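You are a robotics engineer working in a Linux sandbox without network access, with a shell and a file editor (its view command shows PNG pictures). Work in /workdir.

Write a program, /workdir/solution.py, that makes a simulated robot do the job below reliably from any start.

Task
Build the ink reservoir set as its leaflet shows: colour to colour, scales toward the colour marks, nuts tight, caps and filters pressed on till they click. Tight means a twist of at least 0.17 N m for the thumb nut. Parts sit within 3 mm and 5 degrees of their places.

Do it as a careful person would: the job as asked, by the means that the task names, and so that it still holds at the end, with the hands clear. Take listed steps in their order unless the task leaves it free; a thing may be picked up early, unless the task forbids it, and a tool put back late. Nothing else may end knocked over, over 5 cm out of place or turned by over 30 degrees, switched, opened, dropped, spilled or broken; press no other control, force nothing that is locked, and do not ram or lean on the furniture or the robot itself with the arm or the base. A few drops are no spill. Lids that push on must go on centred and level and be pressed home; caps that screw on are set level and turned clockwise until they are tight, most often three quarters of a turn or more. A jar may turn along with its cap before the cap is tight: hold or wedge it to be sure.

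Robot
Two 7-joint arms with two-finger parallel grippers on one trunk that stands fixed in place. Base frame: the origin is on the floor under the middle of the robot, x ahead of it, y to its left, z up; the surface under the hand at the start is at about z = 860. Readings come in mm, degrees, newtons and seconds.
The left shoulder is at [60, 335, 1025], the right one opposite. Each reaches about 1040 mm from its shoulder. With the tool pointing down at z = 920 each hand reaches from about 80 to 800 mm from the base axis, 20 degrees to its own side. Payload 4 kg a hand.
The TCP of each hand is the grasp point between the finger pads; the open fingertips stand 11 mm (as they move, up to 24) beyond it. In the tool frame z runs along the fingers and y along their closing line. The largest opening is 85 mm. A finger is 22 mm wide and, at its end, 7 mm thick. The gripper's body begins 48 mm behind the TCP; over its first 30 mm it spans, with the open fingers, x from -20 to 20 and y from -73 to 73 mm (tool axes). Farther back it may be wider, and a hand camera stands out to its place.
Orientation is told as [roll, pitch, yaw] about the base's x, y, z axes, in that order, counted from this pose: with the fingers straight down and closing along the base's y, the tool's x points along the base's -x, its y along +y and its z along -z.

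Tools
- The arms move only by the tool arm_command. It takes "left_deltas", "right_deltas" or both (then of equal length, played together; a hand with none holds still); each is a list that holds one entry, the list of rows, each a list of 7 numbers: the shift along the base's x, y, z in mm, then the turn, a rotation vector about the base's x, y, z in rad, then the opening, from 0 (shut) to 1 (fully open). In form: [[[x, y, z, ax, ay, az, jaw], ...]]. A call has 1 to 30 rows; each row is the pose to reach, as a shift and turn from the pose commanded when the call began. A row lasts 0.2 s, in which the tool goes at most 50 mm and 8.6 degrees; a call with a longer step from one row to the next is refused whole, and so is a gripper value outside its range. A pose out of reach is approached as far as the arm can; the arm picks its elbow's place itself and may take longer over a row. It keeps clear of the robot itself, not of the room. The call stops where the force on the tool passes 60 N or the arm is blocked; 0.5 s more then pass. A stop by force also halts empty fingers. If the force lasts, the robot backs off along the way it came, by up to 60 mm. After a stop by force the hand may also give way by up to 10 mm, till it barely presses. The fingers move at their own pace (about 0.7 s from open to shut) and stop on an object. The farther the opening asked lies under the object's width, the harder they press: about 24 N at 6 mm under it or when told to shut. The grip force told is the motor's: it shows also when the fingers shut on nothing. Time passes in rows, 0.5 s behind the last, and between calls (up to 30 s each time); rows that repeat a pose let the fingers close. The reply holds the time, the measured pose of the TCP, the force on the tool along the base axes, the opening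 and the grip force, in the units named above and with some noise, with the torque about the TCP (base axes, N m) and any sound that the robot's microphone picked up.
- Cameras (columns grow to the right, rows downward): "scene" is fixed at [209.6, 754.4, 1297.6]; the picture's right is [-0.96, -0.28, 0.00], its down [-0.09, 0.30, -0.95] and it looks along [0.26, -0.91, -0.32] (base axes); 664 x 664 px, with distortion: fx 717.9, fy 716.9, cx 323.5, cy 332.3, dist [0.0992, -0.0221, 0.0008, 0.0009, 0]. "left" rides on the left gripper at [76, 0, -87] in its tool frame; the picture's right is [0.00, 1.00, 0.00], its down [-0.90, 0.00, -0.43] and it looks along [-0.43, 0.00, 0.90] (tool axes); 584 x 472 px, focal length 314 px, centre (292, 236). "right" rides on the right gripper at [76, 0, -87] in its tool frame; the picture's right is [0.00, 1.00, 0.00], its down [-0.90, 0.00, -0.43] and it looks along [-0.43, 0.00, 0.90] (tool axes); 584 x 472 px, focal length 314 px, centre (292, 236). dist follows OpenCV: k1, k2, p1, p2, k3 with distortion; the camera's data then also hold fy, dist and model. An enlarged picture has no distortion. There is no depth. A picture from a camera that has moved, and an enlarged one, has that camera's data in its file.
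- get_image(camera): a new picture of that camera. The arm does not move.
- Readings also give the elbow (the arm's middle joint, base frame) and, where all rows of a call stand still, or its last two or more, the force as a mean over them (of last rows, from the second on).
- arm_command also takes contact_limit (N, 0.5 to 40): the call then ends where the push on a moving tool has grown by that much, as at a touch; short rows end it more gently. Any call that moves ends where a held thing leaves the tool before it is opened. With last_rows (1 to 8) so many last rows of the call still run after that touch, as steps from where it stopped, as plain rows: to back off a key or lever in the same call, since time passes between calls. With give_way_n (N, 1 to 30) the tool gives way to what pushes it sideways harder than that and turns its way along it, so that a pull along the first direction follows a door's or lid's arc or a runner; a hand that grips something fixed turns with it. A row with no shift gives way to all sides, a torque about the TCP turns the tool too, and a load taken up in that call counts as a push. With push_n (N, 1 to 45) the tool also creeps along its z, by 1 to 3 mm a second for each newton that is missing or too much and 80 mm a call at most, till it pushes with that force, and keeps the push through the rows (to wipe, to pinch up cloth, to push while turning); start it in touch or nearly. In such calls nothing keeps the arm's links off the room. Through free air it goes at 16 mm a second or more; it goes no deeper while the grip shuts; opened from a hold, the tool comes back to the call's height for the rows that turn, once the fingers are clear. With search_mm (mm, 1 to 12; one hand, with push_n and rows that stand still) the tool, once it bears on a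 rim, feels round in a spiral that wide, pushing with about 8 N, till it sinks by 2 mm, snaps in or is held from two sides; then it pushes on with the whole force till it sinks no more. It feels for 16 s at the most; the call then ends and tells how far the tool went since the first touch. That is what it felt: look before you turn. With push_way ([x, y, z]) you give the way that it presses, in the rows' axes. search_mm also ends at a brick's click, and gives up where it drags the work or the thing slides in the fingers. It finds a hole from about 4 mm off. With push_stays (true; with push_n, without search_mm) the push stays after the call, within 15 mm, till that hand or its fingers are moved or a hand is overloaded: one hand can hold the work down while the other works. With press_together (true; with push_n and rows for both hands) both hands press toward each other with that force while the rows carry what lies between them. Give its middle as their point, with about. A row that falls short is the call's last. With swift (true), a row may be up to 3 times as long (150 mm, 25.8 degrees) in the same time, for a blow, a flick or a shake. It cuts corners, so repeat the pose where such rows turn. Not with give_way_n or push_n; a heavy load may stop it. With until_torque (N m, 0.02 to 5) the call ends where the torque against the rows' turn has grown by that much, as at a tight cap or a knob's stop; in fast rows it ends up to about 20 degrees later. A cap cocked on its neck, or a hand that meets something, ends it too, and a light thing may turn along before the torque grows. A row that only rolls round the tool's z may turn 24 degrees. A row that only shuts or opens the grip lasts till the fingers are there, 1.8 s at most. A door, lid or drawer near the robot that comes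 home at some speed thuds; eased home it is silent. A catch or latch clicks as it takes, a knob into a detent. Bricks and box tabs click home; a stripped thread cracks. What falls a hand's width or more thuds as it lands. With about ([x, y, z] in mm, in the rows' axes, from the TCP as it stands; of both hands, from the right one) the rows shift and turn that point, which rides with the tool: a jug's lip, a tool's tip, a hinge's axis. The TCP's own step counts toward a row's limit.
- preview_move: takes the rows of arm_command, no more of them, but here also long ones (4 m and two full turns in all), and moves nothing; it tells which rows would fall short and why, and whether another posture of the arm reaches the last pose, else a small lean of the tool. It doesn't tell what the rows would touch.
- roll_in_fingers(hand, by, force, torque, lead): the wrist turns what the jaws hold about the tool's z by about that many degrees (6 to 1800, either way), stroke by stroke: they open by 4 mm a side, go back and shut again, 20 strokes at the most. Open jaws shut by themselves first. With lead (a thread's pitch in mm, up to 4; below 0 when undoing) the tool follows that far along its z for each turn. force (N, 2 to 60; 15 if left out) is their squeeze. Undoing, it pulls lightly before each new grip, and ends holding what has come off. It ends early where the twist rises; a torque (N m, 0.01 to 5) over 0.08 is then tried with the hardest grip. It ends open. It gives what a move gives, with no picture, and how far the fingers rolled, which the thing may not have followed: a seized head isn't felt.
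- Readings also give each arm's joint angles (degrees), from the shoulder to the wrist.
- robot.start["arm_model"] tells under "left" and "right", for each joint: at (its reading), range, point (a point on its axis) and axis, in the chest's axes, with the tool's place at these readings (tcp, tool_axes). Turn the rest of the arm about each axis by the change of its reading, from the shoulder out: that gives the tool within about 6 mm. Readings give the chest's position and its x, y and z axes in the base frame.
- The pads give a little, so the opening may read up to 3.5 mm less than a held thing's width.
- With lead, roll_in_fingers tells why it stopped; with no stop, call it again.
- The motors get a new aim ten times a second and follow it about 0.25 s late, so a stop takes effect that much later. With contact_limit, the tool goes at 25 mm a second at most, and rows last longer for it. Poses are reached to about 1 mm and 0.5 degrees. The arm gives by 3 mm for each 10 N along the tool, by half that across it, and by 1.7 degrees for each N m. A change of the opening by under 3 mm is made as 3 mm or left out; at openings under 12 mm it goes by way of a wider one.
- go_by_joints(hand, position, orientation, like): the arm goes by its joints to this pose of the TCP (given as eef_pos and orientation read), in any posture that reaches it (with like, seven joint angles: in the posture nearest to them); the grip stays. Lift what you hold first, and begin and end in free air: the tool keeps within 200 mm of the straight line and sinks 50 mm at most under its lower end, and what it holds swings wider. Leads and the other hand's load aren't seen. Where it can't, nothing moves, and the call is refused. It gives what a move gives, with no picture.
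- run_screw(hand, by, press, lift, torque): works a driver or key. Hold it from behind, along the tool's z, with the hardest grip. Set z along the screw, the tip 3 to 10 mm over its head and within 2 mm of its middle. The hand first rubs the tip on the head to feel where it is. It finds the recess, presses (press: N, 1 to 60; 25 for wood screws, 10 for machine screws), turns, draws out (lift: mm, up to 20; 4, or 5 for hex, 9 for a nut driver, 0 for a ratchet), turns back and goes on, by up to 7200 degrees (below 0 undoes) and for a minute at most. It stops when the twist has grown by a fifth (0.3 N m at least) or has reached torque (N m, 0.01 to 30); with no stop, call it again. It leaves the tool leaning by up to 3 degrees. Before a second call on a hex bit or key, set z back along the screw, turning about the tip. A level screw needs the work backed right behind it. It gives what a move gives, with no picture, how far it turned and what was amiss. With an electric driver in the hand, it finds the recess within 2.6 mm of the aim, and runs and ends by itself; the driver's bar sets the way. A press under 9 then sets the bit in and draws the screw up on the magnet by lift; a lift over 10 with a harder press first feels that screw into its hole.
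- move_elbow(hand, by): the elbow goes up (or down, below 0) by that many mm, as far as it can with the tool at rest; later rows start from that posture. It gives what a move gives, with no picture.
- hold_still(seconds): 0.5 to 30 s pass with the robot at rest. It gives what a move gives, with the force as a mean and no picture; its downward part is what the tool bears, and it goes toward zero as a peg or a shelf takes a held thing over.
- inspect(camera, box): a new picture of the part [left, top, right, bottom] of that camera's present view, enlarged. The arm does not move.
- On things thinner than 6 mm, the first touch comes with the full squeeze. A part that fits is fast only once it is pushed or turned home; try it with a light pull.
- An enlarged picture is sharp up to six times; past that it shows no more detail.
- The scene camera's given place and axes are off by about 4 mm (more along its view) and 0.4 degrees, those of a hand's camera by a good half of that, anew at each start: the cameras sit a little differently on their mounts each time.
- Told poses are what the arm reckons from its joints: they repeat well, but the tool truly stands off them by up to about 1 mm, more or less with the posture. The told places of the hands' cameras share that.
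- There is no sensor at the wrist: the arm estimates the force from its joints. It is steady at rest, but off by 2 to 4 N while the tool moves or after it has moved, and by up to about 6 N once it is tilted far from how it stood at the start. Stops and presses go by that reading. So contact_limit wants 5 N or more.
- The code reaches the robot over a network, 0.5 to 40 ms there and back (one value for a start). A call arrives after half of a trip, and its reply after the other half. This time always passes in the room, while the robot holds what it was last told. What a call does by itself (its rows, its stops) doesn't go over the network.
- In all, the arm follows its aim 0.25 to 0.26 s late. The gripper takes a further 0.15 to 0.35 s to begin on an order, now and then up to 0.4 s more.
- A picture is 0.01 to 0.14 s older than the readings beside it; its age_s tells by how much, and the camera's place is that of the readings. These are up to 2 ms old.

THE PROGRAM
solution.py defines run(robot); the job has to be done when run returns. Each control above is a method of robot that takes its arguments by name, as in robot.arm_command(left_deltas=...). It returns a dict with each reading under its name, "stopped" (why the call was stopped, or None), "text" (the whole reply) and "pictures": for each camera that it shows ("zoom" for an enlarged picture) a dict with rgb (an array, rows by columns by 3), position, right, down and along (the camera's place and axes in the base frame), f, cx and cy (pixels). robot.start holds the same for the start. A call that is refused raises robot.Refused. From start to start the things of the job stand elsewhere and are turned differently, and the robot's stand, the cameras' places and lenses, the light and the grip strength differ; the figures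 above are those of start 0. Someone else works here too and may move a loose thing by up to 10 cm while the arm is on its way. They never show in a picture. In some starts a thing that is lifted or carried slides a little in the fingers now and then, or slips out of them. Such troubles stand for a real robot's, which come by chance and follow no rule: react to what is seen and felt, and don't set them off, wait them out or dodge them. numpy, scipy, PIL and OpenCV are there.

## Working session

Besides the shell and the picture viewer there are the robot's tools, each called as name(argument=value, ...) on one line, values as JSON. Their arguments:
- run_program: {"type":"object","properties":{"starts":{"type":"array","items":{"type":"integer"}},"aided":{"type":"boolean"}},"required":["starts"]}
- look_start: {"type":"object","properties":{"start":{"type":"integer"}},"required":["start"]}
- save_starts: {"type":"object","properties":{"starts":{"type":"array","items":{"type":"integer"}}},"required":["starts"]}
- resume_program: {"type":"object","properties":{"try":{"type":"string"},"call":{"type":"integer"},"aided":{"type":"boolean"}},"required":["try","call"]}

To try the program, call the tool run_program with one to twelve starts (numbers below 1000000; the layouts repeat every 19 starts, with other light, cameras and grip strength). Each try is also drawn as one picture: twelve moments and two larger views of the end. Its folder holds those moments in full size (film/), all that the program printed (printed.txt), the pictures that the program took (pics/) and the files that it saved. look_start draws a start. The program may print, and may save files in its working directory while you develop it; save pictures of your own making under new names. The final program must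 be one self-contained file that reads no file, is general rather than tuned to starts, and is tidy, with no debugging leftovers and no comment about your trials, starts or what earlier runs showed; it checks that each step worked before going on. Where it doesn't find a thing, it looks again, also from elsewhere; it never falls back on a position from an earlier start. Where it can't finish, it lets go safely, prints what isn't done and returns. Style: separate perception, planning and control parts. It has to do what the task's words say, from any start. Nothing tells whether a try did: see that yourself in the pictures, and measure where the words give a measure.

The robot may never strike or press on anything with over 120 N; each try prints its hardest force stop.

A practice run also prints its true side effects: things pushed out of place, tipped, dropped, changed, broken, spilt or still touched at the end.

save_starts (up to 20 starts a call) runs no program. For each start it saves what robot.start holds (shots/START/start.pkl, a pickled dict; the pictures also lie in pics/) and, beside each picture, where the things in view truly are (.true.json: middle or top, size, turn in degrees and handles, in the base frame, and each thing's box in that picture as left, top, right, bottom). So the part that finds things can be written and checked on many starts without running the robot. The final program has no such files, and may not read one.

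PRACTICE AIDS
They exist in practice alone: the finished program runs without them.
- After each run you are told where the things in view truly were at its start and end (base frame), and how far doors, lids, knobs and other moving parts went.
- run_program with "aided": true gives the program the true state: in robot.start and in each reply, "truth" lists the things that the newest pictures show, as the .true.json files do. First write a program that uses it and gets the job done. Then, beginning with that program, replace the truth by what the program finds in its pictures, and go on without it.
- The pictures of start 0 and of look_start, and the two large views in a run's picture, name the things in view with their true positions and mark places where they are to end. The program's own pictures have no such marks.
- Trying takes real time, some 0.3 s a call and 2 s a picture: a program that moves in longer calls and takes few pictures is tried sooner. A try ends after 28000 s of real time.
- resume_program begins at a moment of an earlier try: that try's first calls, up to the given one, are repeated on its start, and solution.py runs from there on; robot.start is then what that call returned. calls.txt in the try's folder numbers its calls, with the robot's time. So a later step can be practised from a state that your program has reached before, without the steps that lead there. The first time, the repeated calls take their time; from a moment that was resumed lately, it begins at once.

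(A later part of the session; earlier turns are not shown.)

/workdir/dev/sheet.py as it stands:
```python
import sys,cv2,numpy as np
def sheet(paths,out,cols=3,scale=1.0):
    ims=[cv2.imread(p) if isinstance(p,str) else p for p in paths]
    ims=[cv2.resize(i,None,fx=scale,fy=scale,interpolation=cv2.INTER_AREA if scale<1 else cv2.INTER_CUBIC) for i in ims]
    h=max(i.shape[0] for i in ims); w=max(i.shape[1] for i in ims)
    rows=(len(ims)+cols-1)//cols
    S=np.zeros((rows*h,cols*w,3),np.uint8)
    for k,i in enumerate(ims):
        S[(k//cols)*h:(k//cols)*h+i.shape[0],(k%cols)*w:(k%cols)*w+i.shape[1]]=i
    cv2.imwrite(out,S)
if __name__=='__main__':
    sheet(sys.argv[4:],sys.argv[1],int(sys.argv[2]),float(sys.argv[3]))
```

View /tmp/a.png

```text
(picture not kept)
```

```bash
cd /workdir; cat src/25_world.py; sed -n 1,192p src/20_kit.py
```

```text
# ======================================================================================
# What is known of the bench
# ======================================================================================

Scenery = namedtuple("Scenery", "things ground blanket low_blanket")


class World:
    def __init__(self, carrier):
        self.tray = self.carrier = carrier
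        self.bays = {}
        self.parts = ([Part(SEAL, "orange") for _ in BAYS] + [Part(BAR, "pale")] + [Part(NUT, "brass") for _ in POSTS]
                      + [Part(kind, ink) for kind in (RESERVOIR, CAP, FILTER) for ink in INKS])

    @property
    def shelf(self):
        return shelf_shape().at(self.tray)

    def of_kind(self, kind):
        return [part for part in self.parts if part.kind is kind]

    def reservoir(self, ink):
        return next(part for part in self.of_kind(RESERVOIR) if part.paint == ink)

    def missing(self):
        return [part for part in self.parts if part.pose is None and not part.grip]

    def loose(self):
        return [part for part in self.parts if part.pose is not None and not part.fitted]

    def move_carrier(self, pose):
        for part in self.parts:
            if part.fitted:
                part.pose = pose @ inverse(self.carrier) @ part.pose
        self.carrier = pose

    def things(self, without=()):
        shapes = [part.shape.at(part.pose) for part in self.parts if part.pose is not None and part not in without]
        shape = sum(shapes, fixture_shape().at(self.tray) + (NOTHING if "carrier" in without else
                                                             carrier_shape().at(self.carrier)))
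        return shape[shape.half[:, 2] > 0.1]

    def scenery(self, without=()):
        """What the hands must keep clear of; the blankets cover things that may stand unseen."""
        high, low = (Shape.of([box((-300, 200), (-420, 420), (TABLE_TOP, top))]).at(self.tray) for top in (95, 6))
        return Scenery(self.things(without) + keep_out_shape().at(self.tray), ground_shape().at(self.tray), high, low)

    def finished(self):
        """The bench as it will be when the set is built."""
        world = World(self.carrier)
        world.tray, world.bays = self.tray, self.bays
        for kind, slots in STAGES:
            for part, slot in zip(world.of_kind(kind), slots):
                part.pose = world.seat(kind, slot)
        return world

    def solids(self, without=()):
        return self.things(without) + ground_shape().at(self.tray)

    def has_surface(self, point, without=()):
        """Whether there is something to lie on close to this point, at its height."""
        solids, spots = self.solids(without), point + _circle(6, 0) * 8
        return ((solids.distance(spots - 1.5 * UP) < 0) & (solids.distance(spots + 3 * UP) > 0)).any()

    def levels(self):
        """The heights at which a loose part can lie."""
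        tops = [TRAY_FLOOR, TABLE_TOP, 0.0, BAR_RESTS_TOP]
        if any(part.fitted for part in self.of_kind(RESERVOIR)):
            tops += [SHOULDER, BAR_TOP]
        return self.carrier[2, 3] + np.array(tops)

    def bears(self, part, pose):
        """Whether the part could rest so: borne all round its middle, and not sunk in anything."""
        shape = part.shape.at(pose)
        points, normals, _ = shape[shape.half[:, 2] > 0.1].skin(4)
        gaps = self.solids(without=[part]).distance(points - 2 * normals) - 2
        borne = points[(normals[:, 2] < -0.5) & (gaps < 2)] - shape.poses[0, :3, 3]
        return gaps.min() > -2.5 and len(borne) > 0 and (borne @ _circle(8, 0).T).max(0).min() > -1

    def has_twin(self, part, pose):
        """Whether another part of this kind is known to lie just there."""
        middle = moved(pose, UP * part.kind.size[2] / 2)
        return any(other is not part and other.pose is not None and np.linalg.norm(other.middle - middle) < 9
                   for other in self.of_kind(part.kind))

    def lies_on_set(self, point):
        return (np.abs(moved(inverse(self.carrier), point)[:2]) < (40, 130)).all()

    def patches(self):
        """Free points all over the tray and the table around it, at the height of a small part."""
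        points = moved(self.tray, list(product(range(-425, 196, 20), range(-400, 401, 20), (0,))))
        return points[self.things().distance(points + 6 * UP) > 6]

    def seat(self, kind, slot):
        """Where such a part belongs: in the bay, on the post or on the reservoir that `slot` names."""
        if kind in (CAP, FILTER):
            place = (*NECK, CAP_SEAT) if kind is CAP else (*VENT, FILTER_SEAT)
            return self.reservoir(slot).pose @ frame(place)
        if kind is BAR:
            return self.carrier @ frame((POSTS[0][0], 0, SHOULDER))
        if kind is NUT:
            return self.carrier @ frame((*POSTS[slot], BAR_TOP + THREAD))
        return self.carrier @ frame((0, self.bays[slot], 0))

    def spare_spots(self):
        """Places on the table in front of the tray where a part can be put down, roomiest first."""
        spots = [self.tray @ frame((x, y, TABLE_TOP)) for x in (-250, -300) for y in (0, 90, -90, 180, -180)]
        room = self.things().distance(np.array([spot[:3, 3] for spot in spots]))
        order = np.argsort([-min(r, 65) + abs(spot[1, 3]) / 40 for r, spot in zip(room, spots)])
        return [spots[i] for i in order[:2]]

# ======================================================================================
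# The set's parts and the robot's hand
# ======================================================================================

INKS = ("black", "blue", "pink", "yellow")

# The carrier's frame lies on the floor of its bays, in their middle, with the colour marks
# toward -x. A part's frame lies in the middle of its foot, with z up.
BAYS = (75.0, 25.0, -25.0, -75.0)
POSTS = ((4.0, 116.0), (4.0, -116.0))
SHOULDER, BAR_TOP, STUD_TIP = 72.0, 80.0, 92.0
THREAD, PITCH = 6.0, 1.0
NECK, VENT = (-16.5, 0.0), (20.0, 0.0)
CAP_SEAT, FILTER_SEAT = 72.0, 81.0
TRAY_FLOOR, TABLE_TOP = -5.0, -11.0
TRAY_X, TRAY_Y = (-183.0, 67.0), (-310.0, 310.0)
BAR_RESTS_X, BAR_RESTS_TOP = -143.0, 3.0
TABLE_HEIGHT = 860.0


@lru_cache(None)
def carrier_shape():
    solids = [box((-40, 40), (-129.6, 129.6), (TRAY_FLOOR, 0), "black")]
    for y in BAYS:
        solids.append(cylinder(8, (0, 8), None, (0, y)))
        for side in (-1, 1):
            solids.append(box(side * np.array([29.1, 31.3]), (y - 23.3, y + 23.3), (0, 15.7), "black"))
            solids.append(box((-29.1, 29.1), y + side * np.array([21.1, 23.3]), (0, 15.7), "black"))
    for post in POSTS:
        solids += [cylinder(13.8, (0, SHOULDER), None, post), cylinder(6, (SHOULDER, STUD_TIP - 0.6), None, post)]
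    return Shape.of(solids)


@lru_cache(None)
def marks_shape():
    return Shape.of([box((-32.5, -31), (y - 20, y + 20), (0, 15.7)) for y in BAYS])


@lru_cache(None)
def fixture_shape():
    """The tray's rim, the bar's rests and the carrier's stops, in the carrier's frame."""
    rim = (TABLE_TOP, TABLE_TOP + 10)
    solids = []
    for side, x, y in zip((-1, 1), TRAY_X, TRAY_Y):
        solids += [box((x, x - 4 * side), TRAY_Y, rim), box(TRAY_X, (y, y - 4 * side), rim),
                   box(BAR_RESTS_X + np.array([-15, 15]), side * np.array([66, 74]), (TRAY_FLOOR, BAR_RESTS_TOP)),
                   box((-45, 45), side * np.array([130.5, 135]), (TRAY_FLOOR, 2))]
        solids += [box((x, x * 1.11), side * np.array([116, 131]), (TRAY_FLOOR, 2)) for x in (-40.5, 40.5)]
    return Shape.of(solids)


@lru_cache(None)
def ground_shape():
    return Shape.of([box((-455, 400), (-900, 900), (TABLE_TOP - 100, TABLE_TOP)),
                     box(TRAY_X, TRAY_Y, (TABLE_TOP - 50, TRAY_FLOOR))])


@lru_cache(None)
def shelf_shape():
    """The shelf behind the tray and the leaflets that lean on it, in the carrier's frame."""
    leaflets = Shape.of([box((0, 100), (-900, 900), (0, 300))]).at(frame((168, 0, 88), pitch=22))
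    return Shape.of([box((165, 400), (-900, 900), (62.5, 92))]) + leaflets


@lru_cache(None)
def keep_out_shape():
    """Room left to the shelf and to whatever lies beside the tray."""
    beside = [box((-260, 200), side * np.array([350, 700]), (TABLE_TOP, TABLE_TOP + 50)) for side in (-1, 1)]
    return Shape.of(beside) + shelf_shape()


def build_seal(paint):
    return [cylinder(18, (0, 9.9), paint), disc(8.9, 9.9), disc(8.9, 0)]


def build_reservoir(paint):
    return [box((-27.6, 27.6), (-19.6, 19.6), (0.4, 71.4), paint), box((-27.9, -27.6), (-15.7, 15.7), (19.5, 68)),
            cylinder(16.3, (71.4, 79.6), paint, NECK), disc(13.2, 79.6, "black", NECK),
            cylinder(10, (71.4, 81), paint, VENT), cylinder(6.2, (81, 87.5), "pale", VENT)]


def build_bar(paint):
    holes = [disc(7.8, z, None, (0, y)) for _, y in POSTS for z in (0, 8)]
    return [box((-7.9, 7.9), (-125.5, 125.5), (0, 8), paint)] + holes


def build_nut(paint):
    return [cylinder(24.4, (4, 13.9), paint), cylinder(16, (0, 4), paint), disc(6.4, 13.9), disc(6.4, 0)]


def build_cap(paint):
    return [cylinder(20.9, (0, 13.8), paint), disc(16.5, 0)]


def build_filter(paint):
    return [cylinder(17.8, (11.2, 19.3), paint), cylinder(12.4, (0, 11.2), paint),
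            disc(13.2, 19.9, "pale"), disc(6, 0)]


@dataclass(frozen=True)
class Kind:
    """A kind of part: its build, how the fingers take it and how it goes home."""
    name: str
    build: object
    size: tuple
    band: tuple             # the stretch of its axis that the pads may hold
    covers: tuple           # how much of that stretch they may cover, best first
    entry: float            # how far above its seat it first meets its counterpart
    push: float             # newtons that take it home
    round: bool = True
    reversible: bool = False
    clicks: bool = False
    squeeze: float = 0.0    # the opening asked of the fingers that hold it
    give: float = 1.8       # by how much the opening may change while it is held
    crisp: float = 1.0      # the share of its edges that show well


SEAL = Kind("port seal", build_seal, (18, 18, 10), (0, 10), (7.8, 6.8, 5.8, 4.8), 16, 12, reversible=True,
            squeeze=13.0, give=4.5)
RESERVOIR = Kind("reservoir", build_reservoir, (56, 40, 72), (0, 72), (36, 28, 20), 16, 10, False, crisp=0.78)
BAR = Kind("strap bar", build_bar, (16, 252, 8), (0, 8), (6.5, 5.5, 4.5, 3.5), 20, 10, False, reversible=True)
NUT = Kind("thumb nut", build_nut, (24, 24, 14), (4, 14), (11, 9, 7.5, 6), 6, 6, crisp=0.85)
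CAP = Kind("filler cap", build_cap, (21, 21, 14), (0, 14), (10.5, 9, 7.5, 6), 8, 17, clicks=True)
FILTER = Kind("vent filter", build_filter, (18, 18, 20), (11, 20), (12, 9, 7, 5.5), 7, 17, clicks=True)

STAGES = ((SEAL, INKS), (RESERVOIR, INKS), (BAR, (0,)), (NUT, (0, 1)), (CAP, INKS), (FILTER, INKS))


@lru_cache(None)
def part_shape(kind, paint):
    return Shape.of(kind.build(paint))


@dataclass(eq=False)
class Part:
    kind: Kind
    paint: str
    pose: object = None     # None while it is held or not found
    grip: object = None     # how it is held
    slot: object = None     # where it has been fitted
    fast: bool = False      # pressed or screwed home
    views: tuple = ()       # the latest pictures of it where it lies now

    @property
    def shape(self):
        return part_shape(self.kind, self.paint)

    @property
    def middle(self):
        return moved(self.pose, UP * self.kind.size[2] / 2)

    @property
    def fitted(self):
        return self.slot is not None

    def forget(self):
        self.pose, self.grip, self.slot, self.fast, self.views = None, None, None, False, ()

    def __str__(self):
        return f"{self.paint} {self.kind.name}" if self.paint in INKS else self.kind.name


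FIRM_PUSH = 30.0
TIGHT_TWIST = 0.22
STROKE_OPENING = 38
FULL_OPENING = 85.0
CAMERA_MOUNT = np.array([[0, -0.9026, -0.4305, 75.7], [1, 0, 0, 0], [0, -0.4305, 0.9026, -87], [0, 0, 0, 1]])
CAMERA_FOCAL, CAMERA_SIZE = 314.0, np.array([584, 472])


def fingertip(opening):
    """How far the fingertips stand beyond the tool's centre point."""
    return float(np.interp(opening, [21, 30, 42, 56, 70, 85], [24.3, 23.7, 22.3, 20.2, 16.4, 11]))


@lru_cache(None)
def finger_shape(opening):
    """The fingers in the tool's frame, for a whole number of millimetres of opening."""
    tip, solids = fingertip(opening), []
    for side in (-1, 1):
        for half_width, outward, z in ((11, (0, 7), (tip - 38, tip)), (7.5, (7, 13.5), (tip - 38, tip - 5)),
                                       (14, (3, 22), (tip - 50, tip - 34)), (20, (0, 33), (-64, tip - 44))):
            solids.append(box((-half_width, half_width), side * (opening / 2 + np.array(outward)), z))
    return Shape.of(solids)


@lru_cache(None)
def wrist_shape():
    return Shape.of([box((-20, 20), (-73, 73), (-100, -52)), cylinder(78, (-150, -84)), cylinder(94, (-360, -140)),
                     box((66, 102), (-14, 14), (-118, -82)), box((30, 80), (-8, 8), (-135, -100)),
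                     box((-54, -30), (-20, 20), (-123, -82)), box((30, 84), (-48, 48), (-172, -133))])
```

```bash
cd /workdir; python3 dev/v.py 43.75 2 1.15 o 168 169 148 158; grep -n "def fit_shape" -A48 src/30_vision.py
```

```text
106:def fit_shape(views, shape, pose, freedom, axes=None, pivot=None, reaches=(2, 1.4, 1, 0.7, 0.5, 0.5)):
107-    """Moves the shape until its outline lies on the pictures' edges.
108-
109-    `freedom` is how far it may be off: three shifts, and three turns about its point `pivot`, along
110-    `axes` (the base's if left out). The support is the share of the outline that found an edge.
111-    """
112-    axes = np.eye(3) if axes is None else axes
113-    pivot = shape.poses[0, :3, 3] if pivot is None else pivot
114-    freedom = np.asarray(freedom, float)
115-    spacing = edge_spacing(shape)
116-    total = np.zeros(6)
117-    for reach in reaches:
118-        placed, centre = shape.at(pose), moved(pose, pivot)
119-        found = [match_edges(view, placed, reach, spacing) for view in views]
120-        slopes, misses, weights = [], [], []
121-        for match in found:
122-            view = match.view
123-            rays = (match.targets - view.centre) / view.focal
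124-            across = np.c_[match.normals, -(match.normals * rays).sum(1)] @ view.camera[:3, :3].T
125-            slopes.append(np.c_[across @ axes, np.radians(np.cross(match.points - centre, across) @ axes)])
126-            misses.append(match.misses)
127-            weights.append(match.weights)
128-        slopes, misses, weights = np.concatenate(slopes) * freedom, np.concatenate(misses), np.concatenate(weights)
129-        if len(misses) < 8:
130-            return Fit(pose, 0.0, found)
131-        step = np.zeros(6)
132-        for _ in range(4):
133-            trust = weights / (1 + ((misses - slopes @ step) / (0.4 * reach)) ** 2) / 0.4 ** 2
134-            step = np.linalg.solve(slopes.T * trust @ slopes + np.eye(6), slopes.T * trust @ misses - total)
135-        total += step
136-        step = (step * freedom).reshape(2, 3) @ axes.T
137-        pose = frame(centre) @ nudge(step.ravel()) @ frame(-centre) @ pose
138-    tolerance = 0.35 + 0.5 / np.mean([view.scale(centre) for view in views])
139-    return Fit(pose, float(np.mean(weights * np.exp(-(misses / tolerance) ** 2))), found)
140-
141-
142-def calibrate_mount(fits):
143-    """The camera's error on its mount, and the carrier's pose, from fits of the carrier in several views."""
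144-    start = frame(np.median([fit.pose[:3, 3] for fit in fits], 0), heading(fits[0].pose[:3, 0]))
145-    on_table = abs(start[2, 3] + TABLE_TOP - TABLE_HEIGHT) < 8
146-    if on_table:
147-        start[2, 3] = TABLE_HEIGHT - TABLE_TOP
148-    spread = np.array([2.5, 2.5, 2.5, 0.3, 0.3, 0.3, 10, 10, 0.3 if on_table else 10, 0.01, 0.01, 3])
149-
150-    def misses(guess):
151-        mount, pose = nudge(guess[:6] * spread[:6]), start @ nudge(guess[6:] * spread[6:])
152-        parts = [guess]
153-        for fit in fits:
154-            for view, points, targets, normals, weights, _ in fit.matches:
```

View /tmp/a.png

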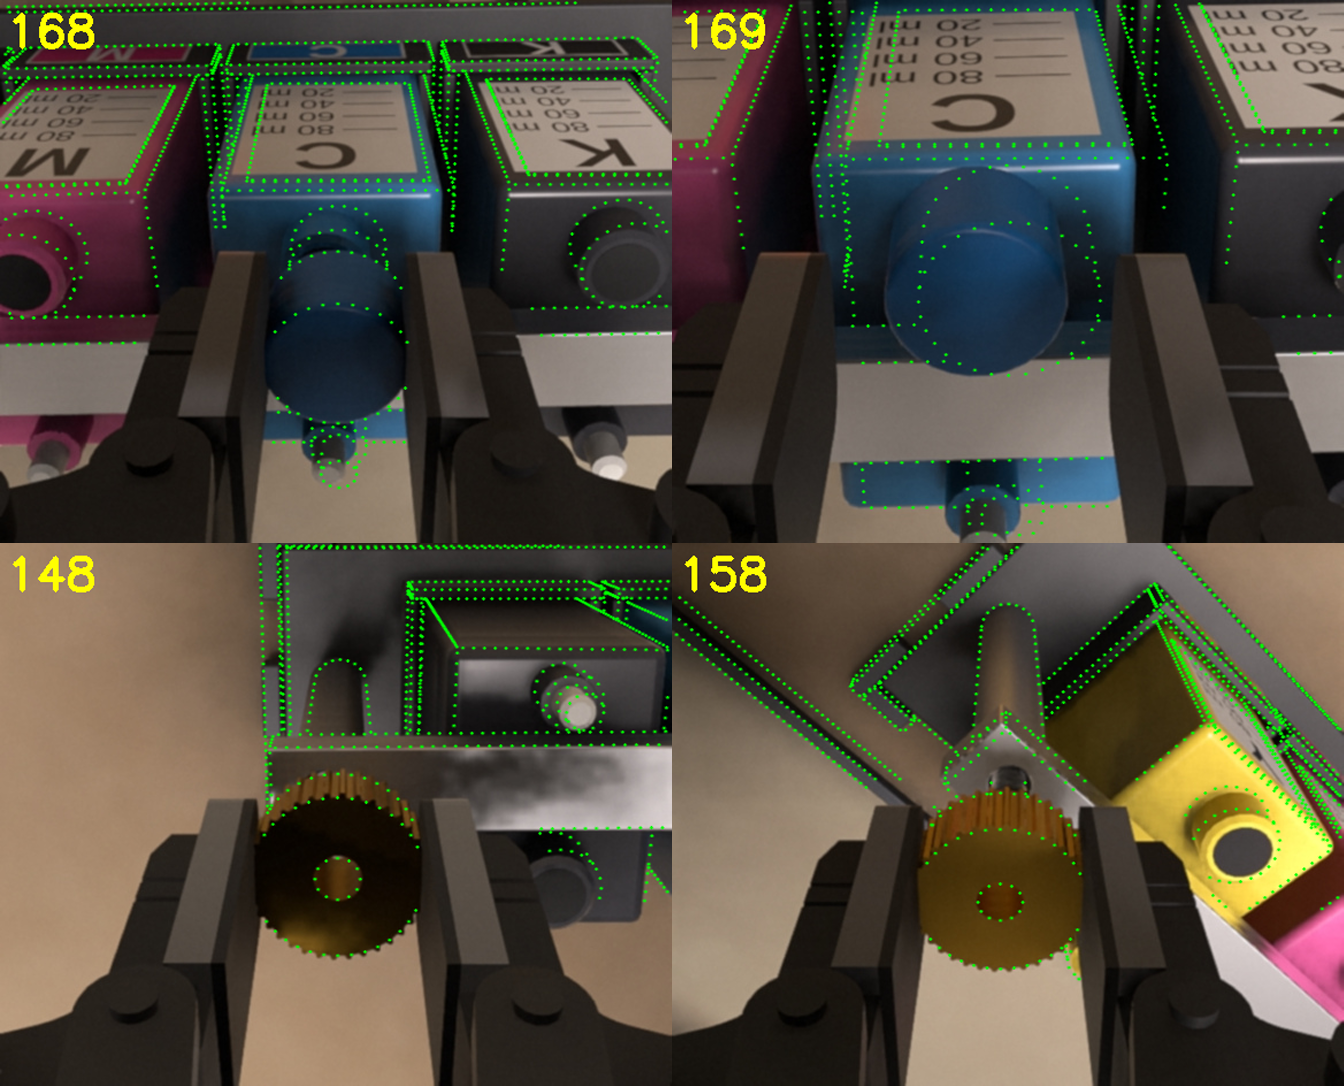

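```bash
cd /workdir; cat dev/lib.py; sed -n 1,140p dev/hook.py; grep -n "def difference" -A14 src/*.py; grep -n "def displacement" -A16 src/*.py
```

```text
import glob,pickle,sys,numpy as np,cv2
sys.path.insert(0,'/workdir/dev')
from sheet import sheet
def load(upto='99'):
    src=''.join(open(f).read()+'\n' for f in sorted(glob.glob('/workdir/src/*.py')) if f.split('/')[-1][:2]<=upto)
    open('/tmp/sol_mod.py','w').write(src); sys.path.insert(0,'/tmp'); import sol_mod; return sol_mod
def mkview(S,p,mount=np.eye(4),hand=None):
    cam=np.eye(4); cam[:3,:3]=S.Rotation.from_matrix(np.stack([p['right'],p['down'],p['along']],1)).as_matrix(); cam[:3,3]=p['position']
    return S.View(cv2.GaussianBlur(p['rgb'].astype(np.float32),(0,0),0.7),cam@mount,p['f'],(p['cx']-.5,p['cy']-.5),hand or S.NOTHING)
def draw(S,view,shape,others=None,im=None,col=(0,255,0),spacing=1.):
    if im is None: im=np.clip(view.image[:,:,::-1],0,255).astype(np.uint8).copy()
    _,px,_=view.among(others or S.NOTHING).outline(shape,spacing)
    for u in px: cv2.circle(im,tuple(np.round(u*16).astype(int)),12,col,-1,cv2.LINE_AA,4)
    return im
def recview(S,r):
    tool=r['tool']
    return S.View(r['image'].astype(np.float32)*r['gains'],r['camera'],r['focal'],r['centre'],S.finger_shape(int(round(max(r['width'],0)))).at(tool))
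def show(L,idx,cols=4,scale=.5,out='/tmp/a.png'):
    ims=[]
    for i in idx:
        im=L[i]['image'][:,:,::-1].copy(); cv2.putText(im,str(i),(5,40),0,1.3,(0,255,0),3); ims.append(im)
    sheet(ims,out,cols,scale)
def rundir(run):
    a=str(run).split('.')+['0']; return '/workdir/runs/%03d_start%s'%(int(a[0]),a[1])
def recs(run):
    L=pickle.load(open(rundir(run)+'/log.pkl','rb'))
    class R(dict):
        def __missing__(s,k):
            s['image']=cv2.imdecode(s['jpg'],1)[:,:,::-1].copy(); return s['image']
    return [R(r) for r in L]
def recworld(S,r):
    W=S.World(r['carrier']); W.tray=r['tray']; W.bays=r['bays']
    for p,(pose,grip,slot,fast) in zip(W.parts,r['parts']): p.pose,p.grip,p.slot,p.fast=pose,grip and S.Grip(*grip),slot,fast
    return W
def mkbuilder(S,W):
    class A: pass
    B=S.Builder.__new__(S.Builder); B.world=W; B.arms={}; B.attempts=S.Counter(); B.last_seen={}
    for s in S.SIDES:
        a=A(); a.side=s; a.pose=S.tool_pose((360,470*S.SIDES[s],1100),100*S.SIDES[s]); B.arms[s]=a; B.arm=a
    return B
import pickle,time,traceback,functools,builtins,os
LOG=open('log.txt','w'); T0=time.time(); NOW=[0.,0]; TRUTH={}; RECS=[]; STACK=[]; STATE={}; JOINTS=[]
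def log(*a): builtins.print('%4d %4.0f'%(NOW[1],NOW[0]),'  '*len(STACK),*a,file=LOG,flush=True)
def print(*a):
    log('PRINT',*a)
    if not str(a[0]).startswith('Trying'): builtins.print(*a)
def fmt(v):
    if isinstance(v,Sighting): return 'S%.2f %s'%(v.score,fmt(v.pose))
    if isinstance(v,Fit): return 'F%.2f %s'%(v.support,fmt(v.pose))
    if isinstance(v,Transfer): return 'T%.1f %s held%s pick%s place%s'%(v.cost,v.grip.side,fmt(v.grip.held),coordinates(v.grip.side,v.pick).round().astype(int).tolist(),coordinates(v.grip.side,v.place).round().astype(int).tolist())
    if isinstance(v,np.ndarray) and v.shape==(4,4): return '%s^%.1f'%(v[:3,3].round(1).tolist(),min(lean(v),180-lean(v)))
    if isinstance(v,np.ndarray): return str(v.round(1).tolist())
    if isinstance(v,(float,np.floating)): return '%.1f'%v
    if isinstance(v,str): return v[:50]
    if isinstance(v,Kind): return v.name
    if isinstance(v,(Part,str,int,bool,np.bool_)) or v is None: return str(v)
    if isinstance(v,(list,tuple)) and len(v)<4 and not hasattr(v,'_fields'): return '['+','.join(map(fmt,v))+']'
    return '.'
class Spy:
    def __init__(s,r): s.r=r; s.start=r.start; s.Refused=r.Refused
    def __getattr__(s,n):
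        f=getattr(s.r,n)
        def g(**k):
            reply=f(**k); NOW[1]+=1; NOW[0]=reply.get('time_s',NOW[0]); STATE['reply']=reply
            if reply.get('truth'): STATE['truth']=reply['truth']
            for sd in SIDES:
                if sd+'_joint angles' in reply and sd+'_deltas' in k:
                    j=reply[sd+'_joint angles']; JOINTS.append((NOW[1],sd,j,reply[sd+'_eef_pos'],reply[sd+'_orientation']))
            for l in reply['text'].splitlines():
                if l.startswith('heard') or 'short' in l or 'reach' in l: log('TXT',l[:160])
            if reply.get('stopped') and 'changed by as much' not in reply['stopped']: log('STOP',reply['stopped'].split('; the comm')[0][:140])
            return reply
        return g
def terr(part,pose=None):
    pose=part.pose if pose is None else pose
    ts=[t for t in STATE.get('truth',[]) if t['name']==str(part)]
    if pose is None or not ts: return ''
    c=np.concatenate(part.shape.at(pose).corners()); m=(c.min(0)+c.max(0))/2
    t=min(ts,key=lambda t:np.linalg.norm(m-t['centre'])); e=m-t['centre']
    return 'err%s tilt%s%s'%(e.round(1).tolist(),t['tilt'],' BAD' if np.abs(e).max()>3.2 else '')
def wrap(owner,name,enter=False,after=None):
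    f=getattr(owner,name) if owner else globals()[name]
    def g(*a,**k):
        t=time.time(); args=' '.join(x for x in map(fmt,a[:2] if name in('fit_held','identify') else a) if x!='.')
        if enter: log('>',name,args)
        STACK.append(name)
        try: r=f(*a,**k)
        finally: STACK.pop()
        extra=after(a,r) if after else ''
        if not enter: log(name,args,'->',fmt(r),extra,'(%.1fs)'%(time.time()-t) if time.time()-t>3 else '')
        return r
    setattr(owner,name,g) if owner else globals().__setitem__(name,g)
for n in 'advance put_down set_aside free survey seek comb tighten press'.split(): wrap(Builder,n,True)
wrap(Builder,'plan'); wrap(Builder,'align'); wrap(Builder,'calibrate')
wrap(Builder,'check',after=lambda a,r:'%s n%d %s #%d'%(fmt(a[1].pose),len(a[1].views),terr(a[1]),len(RECS)-1))
wrap(Builder,'identify',after=lambda a,r:' '.join('%s %s %s'%(p,fmt(p.pose),terr(p)) for p in a[2] if p.pose is not None)+' #%d'%(len(RECS)-1))
wrap(None,'fit_held',after=lambda a,r:'%s w%.1f #%d'%(terr(a[1],a[2]@r.pose),STATE['B'].arm.width,len(RECS)-1))
wrap(None,'see_seated',after=lambda a,r:'%s #%d'%(terr(a[1],r.pose),len(RECS)-1))
wrap(Builder,'turn',after=lambda a,r:'%s arc%d at%s'%(a[2].side,a[2].arc,fmt(a[0].arm.pose)))
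for n in "feel push".split(): wrap(Arm,n,after=lambda a,r:'at%s w%.1f F%s T%s'%(fmt(a[0].pose),a[0].width,STATE['reply'][a[0].side+'_wrist_force'][2],STATE['reply'][a[0].side+'_ft_torque'][2]))
_pic=Arm.picture
def pic(self,*a):
    v=_pic(self,*a); B=STATE['B']
    im=cv2.imencode('.jpg',np.clip(v.image/self.gains,0,255).round().astype(np.uint8)[:,:,::-1],[cv2.IMWRITE_JPEG_QUALITY,96,cv2.IMWRITE_JPEG_SAMPLING_FACTOR,cv2.IMWRITE_JPEG_SAMPLING_FACTOR_444])[1]
    RECS.append(dict(side=self.side,args=a,jpg=im,gains=self.gains,camera=v.camera,focal=v.focal,centre=v.centre,tool=self.pose,width=self.width,stack=list(STACK),truth=STATE.get('truth'),call=NOW[1],
        carrier=B.world.carrier,tray=B.world.tray,bays=B.world.bays,parts=[(p.pose,p.grip and tuple(p.grip),p.slot,p.fast) for p in B.world.parts])); return v
Arm.picture=pic
_init=Builder.__init__
def init(self,robot): STATE['B']=self; _init(self,robot)
Builder.__init__=init
SNAPS={}
_recover=Builder.recover
def recover(self):
    W=self.world
    if time.time()-T0>(1200 if 'RESUME' in globals() else 4200): raise RuntimeError('dev time limit')
    SNAPS[NOW[1]]=pickle.dumps(dict(carrier=W.carrier,tray=W.tray,bays=W.bays,parts=[(p.pose,p.grip and tuple(p.grip),p.slot,p.fast) for p in W.parts],
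        arms={s:(a.opening,a.mount,a.bias,a.gains) for s,a in self.arms.items()},side=self.arm.side))
    _recover(self)
Builder.recover=recover
def restore(self):
    d=pickle.loads(RESUME); W=self.world=World(d['carrier']); W.tray=d['tray']; W.bays=d['bays']
    for p,(pose,grip,slot,fast) in zip(W.parts,d['parts']): p.pose,p.grip,p.slot,p.fast=pose,grip and Grip(*grip),slot,fast
    for s,a in self.arms.items(): a.opening,a.mount,a.bias,a.gains=d['arms'][s]; a._read(a.robot.start); a.stalled=False
    self.arm=self.arms[d['side']]
if 'RESUME' in globals(): Builder.get_to_know=restore
_run=run
def run(robot):
    global T0; T0=time.time()
    try: _run(Spy(robot))
    except Exception: log(traceback.format_exc()); builtins.print('CRASH',traceback.format_exc()[-600:])
    log('END real %.0f s'%(time.time()-T0))
    pickle.dump(JOINTS,open('joints.pkl','wb'))
    log('JOINTS',[(sd,np.array([j[2] for j in JOINTS if j[1]==sd]+[[0]*7]).min(0).round().tolist(),np.array([j[2] for j in JOINTS if j[1]==sd]+[[0]*7]).max(0).round().tolist()) for sd in SIDES])
    pickle.dump(RECS,open('log.pkl','wb')); pickle.dump(SNAPS,open('snaps.pkl','wb'))
src/40_planning.py:372:def difference(kind, before, after):
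src/40_planning.py-373-    """How far any point of a part lies from where it lay."""
src/40_planning.py-374-    corners = moved(before, np.array(list(product((-0.5, 0.5), (-0.5, 0.5), (0, 1)))) * kind.size)
src/40_planning.py-375-    return np.linalg.norm(moved(displacement(kind, before, after), corners) - corners, axis=1).max()
src/40_planning.py-376-
src/40_planning.py-377-
src/40_planning.py-378-def seat_places(kind, seat):
src/40_planning.py-379-    """The tool poses that put a held part on its seat."""
src/40_planning.py-380-    spins = range(0, 360, 15) if kind.round else (0,)
src/40_planning.py-381-    return lambda grip: [(0.0, seat @ frame(yaw=spin) @ inverse(grip.held)) for spin in spins]
src/40_planning.py-382-
src/40_planning.py-383-
src/40_planning.py-384-def can_be_righted(pose):
src/40_planning.py-385-    """Whether some arm could take a part that lies so at the slant needed to turn it up."""
src/40_planning.py-386-    way = heading(pose[:3, 2]) if lean(pose) < 135 else 90
src/40_planning.py:362:def displacement(kind, before, after):
src/40_planning.py-363-    """The motion from one pose of a part to another, leaving out any turn of it that makes no difference."""
src/40_planning.py-364-    if kind.round or kind.reversible:
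src/40_planning.py-365-        turns = np.arange(0, 360, 1 if kind.round else 180)
src/40_planning.py-366-        local = before[:3, :3].T @ after[:3, :3]
src/40_planning.py-367-        best = -np.degrees(np.arctan2(local[1, 0] - local[0, 1], local[0, 0] + local[1, 1]))
src/40_planning.py-368-        after = after @ frame(yaw=turns[np.argmin(np.abs(wrapped(turns - best)))])
src/40_planning.py-369-    return after @ inverse(before)
src/40_planning.py-370-
src/40_planning.py-371-
src/40_planning.py-372-def difference(kind, before, after):
src/40_planning.py-373-    """How far any point of a part lies from where it lay."""
src/40_planning.py-374-    corners = moved(before, np.array(list(product((-0.5, 0.5), (-0.5, 0.5), (0, 1)))) * kind.size)
src/40_planning.py-375-    return np.linalg.norm(moved(displacement(kind, before, after), corners) - corners, axis=1).max()
src/40_planning.py-376-
src/40_planning.py-377-
src/40_planning.py-378-def seat_places(kind, seat):
```

```bash
cd /workdir; for d in runs/043_* runs/040_*; do echo -n "$d: "; grep " align " $d/log.txt | sed -E 's/.*align (.*) -> \[([^,]*), ([^,]*),.*/\1|\2|\3/' | awk -F'|' '{ if ($1 ~ /cap|filter/) {s2=s2 sprintf(" (%.1f,%.1f)",$2,$3)} else {x+=$2;y+=$3; if (x*x+y*y>m) m=x*x+y*y} } END {printf "end (%.1f,%.1f) max %.1f |%s\n",x,y,sqrt(m),s2}'; done; echo; grep -n "PRINT\|advance\|seek\|plan" runs/043_start74/log.txt | cut -c1-150 | tail -70
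```

```text
runs/043_start59: end (-0.7,1.1) max 1.3 | (0.2,0.9) (-0.0,-1.9) (0.2,-1.0) (0.5,-1.3) (1.5,-0.3) (1.0,0.4) (1.6,0.6) (0.6,0.7)
runs/043_start63: end (-1.0,-3.0) max 3.2 | (0.1,0.0) (0.3,0.2) (-0.8,-0.6) (-0.3,0.2) (0.2,0.1) (0.0,-0.1) (1.7,0.6) (-0.3,0.9)
runs/043_start64: end (-0.0,2.3) max 2.3 | (0.2,-1.5) (-1.0,-1.3) (-0.4,-1.0) (-0.6,-1.1) (-1.2,1.1) (0.6,0.3) (1.3,-0.4) (0.4,0.9)
runs/043_start65: end (-0.4,1.5) max 1.6 | (-0.2,-0.2) (-0.7,-0.5) (-0.4,-0.0) (-0.6,0.3) (-0.7,-0.3) (-0.4,0.8) (0.8,0.7) (0.5,1.5)
runs/043_start67: end (0.5,2.2) max 2.3 | (0.2,-0.6) (0.3,-0.6) (0.4,-0.4) (0.5,-0.2) (0.4,0.6) (-0.8,1.1) (0.4,1.0) (0.2,0.7)
runs/043_start68: end (-0.2,2.0) max 2.0 | (-0.9,-2.0) (-0.5,-0.5) (0.6,-0.4) (-0.3,-0.1) (0.2,2.1) (1.0,-0.2) (0.7,0.9) (-0.3,1.6) (-0.6,1.3)
runs/043_start69: end (-0.6,-4.8) max 5.0 | (-0.3,-1.2) (0.1,0.1) (-0.4,0.5) (-0.4,-0.3) (0.0,0.2) (-0.4,0.5) (0.0,-0.9) (0.4,0.2)
runs/043_start70: end (-0.9,-3.6) max 4.3 | (0.4,-1.0) (0.6,-1.0) (0.8,-0.3) (-0.4,0.3) (0.7,0.3) (-0.3,-1.7) (0.5,1.2) (1.1,-0.1)
runs/043_start72: end (-0.4,0.3) max 1.0 | (-0.3,-0.5) (0.0,-0.7) (-0.1,-0.4) (-0.3,-0.7) (1.2,-0.0) (-0.6,1.0) (0.9,-0.2) (0.0,-0.2)
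runs/043_start73: end (-0.0,-1.3) max 1.5 | (-0.6,1.6) (0.1,-0.3) (0.2,-0.0) (0.5,0.2) (0.5,2.3) (0.4,0.5) (0.2,0.2) (0.2,-0.1)
runs/043_start74: end (-0.4,1.3) max 1.4 | (0.0,-0.3) (-0.3,0.1) (-0.2,-0.0) (-0.1,-2.1) (0.7,0.5) (0.2,1.1)
runs/043_start75: end (-0.1,1.9) max 1.9 | (0.6,0.9) (0.0,0.0) (0.0,0.0) (0.0,0.0) (0.0,0.0) (0.0,0.0) (0.0,0.0) (0.0,0.0) (0.0,0.0)
runs/040_start57: end (-0.8,-0.5) max 1.4 | (0.2,0.1) (-0.1,0.4) (-0.0,0.6) (0.5,0.2) (1.0,0.6) (1.0,0.3) (1.1,0.1) (0.5,-0.1)
runs/040_start58: end (-0.2,-1.2) max 2.6 | (-0.5,0.3) (-0.9,-0.5) (0.0,-0.4)
runs/040_start60: end (-0.3,2.1) max 2.1 | (-0.3,-1.2) (0.2,-0.8) (-0.0,-2.0) (-0.3,-1.0) (-0.6,-0.5) (1.0,0.8) (0.8,1.2) (0.9,0.1)
runs/040_start62: end (-0.6,-0.7) max 1.6 | (-0.4,-0.2) (-0.4,-0.5) (-0.6,0.3) (-0.4,-0.0) (0.7,-0.2) (1.4,0.2) (-0.1,-0.9) (1.5,-0.0)
runs/040_start66: end (-0.9,-0.5) max 1.5 | (0.3,1.6) (-0.3,1.0) (0.7,1.1) (0.4,-0.2) (1.1,0.3) (0.9,-0.8) (0.6,-0.1) (0.3,0.1)
runs/040_start71: end (-0.1,3.8) max 4.0 | (0.6,-1.0) (-0.3,-0.9) (-0.0,-0.4) (-0.4,-0.2) (-0.1,0.7) (1.6,-0.1) (0.5,0.4) (0.7,0.9)

93: 238  684  > advance port seal
94: 238  684    plan port seal -> T3.8 right held[-0.0, 0.0, 27.5]^0.0 pick[521, 53, 894, -225, 0, 0] place[603, 26, 898, -270, 0, 0]  (4.8s)
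104: 266  718  > advance port seal [blue,pink,yellow]
105: 266  718    plan port seal -> T5.3 right held[3.0, 0.0, 27.5]^0.0 pick[441, 142, 894, 0, 0, 0] place[603, -27, 898, -90, 0, 0]  (25.3s)
118: 298  769  > advance port seal [pink,yellow]
119: 298  769    plan port seal -> T6.4 right held[-3.0, 0.0, 27.5]^0.0 pick[405, 85, 888, 0, 0, 0] place[603, -71, 898, -90, 0, 0]  (20.0s)
120: 298  769    plan port seal -> T8.1 right held[-6.0, 0.0, 27.5]^0.0 pick[442, -251, 894, -180, 0, 0] place[603, -68, 898, -90, 0, 0]  (25.1s)
131: 329  830  > advance port seal [yellow]
132: 329  830    plan port seal -> T8.1 right held[-6.0, 0.0, 27.5]^0.0 pick[442, -251, 894, -180, 0, 0] place[604, -118, 898, -90, 0, 0]  (50.8s)
137: 346  873  PRINT Trying again: the fingers did not get the port seal right.
138: 346  873  > advance port seal [yellow]
139: 346  873    > seek port seal
141: 352  881    plan port seal -> T3.7 right held[-0.0, 0.0, 27.5]^0.0 pick[480, -225, 893, -90, 0, 0] place[604, -124, 898, -90, 0, 0]  (10.3s)
154: 380  914      plan pink filler cap -> T0.8 right held[-0.0, 0.0, 27.8]^0.0 pick[689, -96, 888, 0, 0, 0] place[303, 40, 888, 0, 0, 0]  
164: 404  960  > advance reservoir
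165: 404  960    plan blue reservoir -> T0.0 right held[-6.3, 0.0, 55.7]^10.0 pick[505, 132, 921, -92, 10, 0] place[603, -28, 927, -90, 10, 0]  
175: 432 1011  > advance reservoir [black,pink,yellow]
176: 432 1011    plan pink reservoir -> T2.3 left held[-6.3, 0.0, 55.7]^10.0 pick[634, 225, 921, 85, 10, 0] place[604, -71, 927, 90, 10, 0]  (10.1s)
177: 432 1011    plan yellow reservoir -> T1.4 right held[-6.3, 0.0, 55.7]^10.0 pick[506, 213, 921, -84, 10, 0] place[604, -128, 927, -90, 10, 0]  
187: 462 1067  > advance reservoir [black,pink]
188: 462 1067    plan pink reservoir -> T2.3 left held[-6.3, 0.0, 55.7]^10.0 pick[634, 225, 921, 85, 10, 0] place[603, -71, 927, 90, 10, 0]  
198: 493 1123  > advance reservoir [black]
199: 493 1123    > seek black reservoir
201: 502 1143    plan black reservoir -> T0.0 left held[-6.3, 0.0, 55.7]^10.0 pick[616, 141, 921, 84, 10, 0] place[603, 29, 927, 90, 10, 0]  
211: 531 1186  > advance strap bar [0]
212: 531 1186    plan strap bar -> T3.3 right held[-0.0, -0.0, 26.8]^0.0 pick[461, -50, 901, -270, 0, 0] place[607, -49, 970, -270, 0, 0]  
222: 561 1224  > advance thumb nut [0,1]
223: 561 1224    plan thumb nut -> T0.5 right held[-0.5, 0.0, 27.1]^10.0 pick[684, -332, 888, -180, 11, 0] place[603, 68, 984, -195, 10, 0]  
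255: 710 1513  > advance thumb nut [1]
256: 710 1513    plan thumb nut -> T2.3 right held[-0.9, -0.0, 29.0]^10.0 pick[453, -337, 897, -285, 10, 0] place[611, -163, 986, -315, 10, 0]  (3.3s)
290: 863 1809  > advance filler cap
291: 863 1809    plan blue filler cap -> T6.1 right held[-3.6, -0.0, 27.7]^10.0 pick[686, -280, 888, -180, 10, 0] place[588, -24, 970, -1, 10, 0]  (5.
292: 863 1809    plan yellow filler cap -> T8.3 right held[3.0, 0.0, 30.8]^0.0 pick[650, -220, 897, -195, 0, 0] place[584, -123, 973, -180, 0, 0]  (12
293: 863 1809    plan pink filler cap -> T4.4 right held[-3.0, 0.0, 27.8]^0.0 pick[300, 40, 887, 0, 0, 0] place[583, -74, 970, 0, 0, 0]  (4.8s)
305: 893 1867  > advance filler cap [black,pink,yellow]
306: 893 1867    plan yellow filler cap -> T8.3 right held[3.0, 0.0, 30.8]^0.0 pick[650, -220, 897, -195, 0, 0] place[584, -123, 973, -180, 0, 0]  (8.
307: 893 1867    plan pink filler cap -> T4.4 right held[-3.0, 0.0, 27.8]^0.0 pick[300, 40, 887, 0, 0, 0] place[583, -74, 970, 0, 0, 0]  (5.6s)
319: 924 1914  > advance filler cap [black,yellow]
320: 924 1914    plan yellow filler cap -> T8.3 right held[3.0, 0.0, 30.8]^0.0 pick[650, -220, 897, -195, 0, 0] place[584, -123, 973, -180, 0, 0]  (11
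332: 956 1961  > advance filler cap [black]
335: 956 1961        plan black filler cap -> T5.2 right held[0.3, -0.0, 19.0]^45.0 pick[372, -9, 887, -240, 45, 0] place[312, 26, 887, -240, -45, 0] 
345: 984 2004  > advance filler cap [black]
348: 984 2004        plan black filler cap -> T8.0 right held[-6.5, -0.0, 28.0]^55.0 pick[294, 54, 889, -59, -35, 0] place[370, -59, 885, -30, 55, 0] 
358:1012 2040  > advance filler cap [black]
359:1012 2040    plan black filler cap -> T4.4 right held[-3.0, 0.0, 27.8]^0.0 pick[351, -50, 887, 0, 0, 0] place[583, 27, 970, 0, 0, 0]  (4.2s)
372:1043 2092  > advance vent filter
373:1043 2092    plan black vent filter -> T0.3 right held[-1.4, -0.0, 32.2]^10.0 pick[494, -164, 898, -165, 10, 0] place[619, 25, 983, -165, 10, 0]  
386:1073 2129  > advance vent filter [blue,pink,yellow]
387:1073 2129    plan blue vent filter -> T0.3 right held[-1.4, -0.0, 32.2]^10.0 pick[396, -161, 892, -180, 10, 0] place[619, -24, 983, -181, 10, 0]  
```

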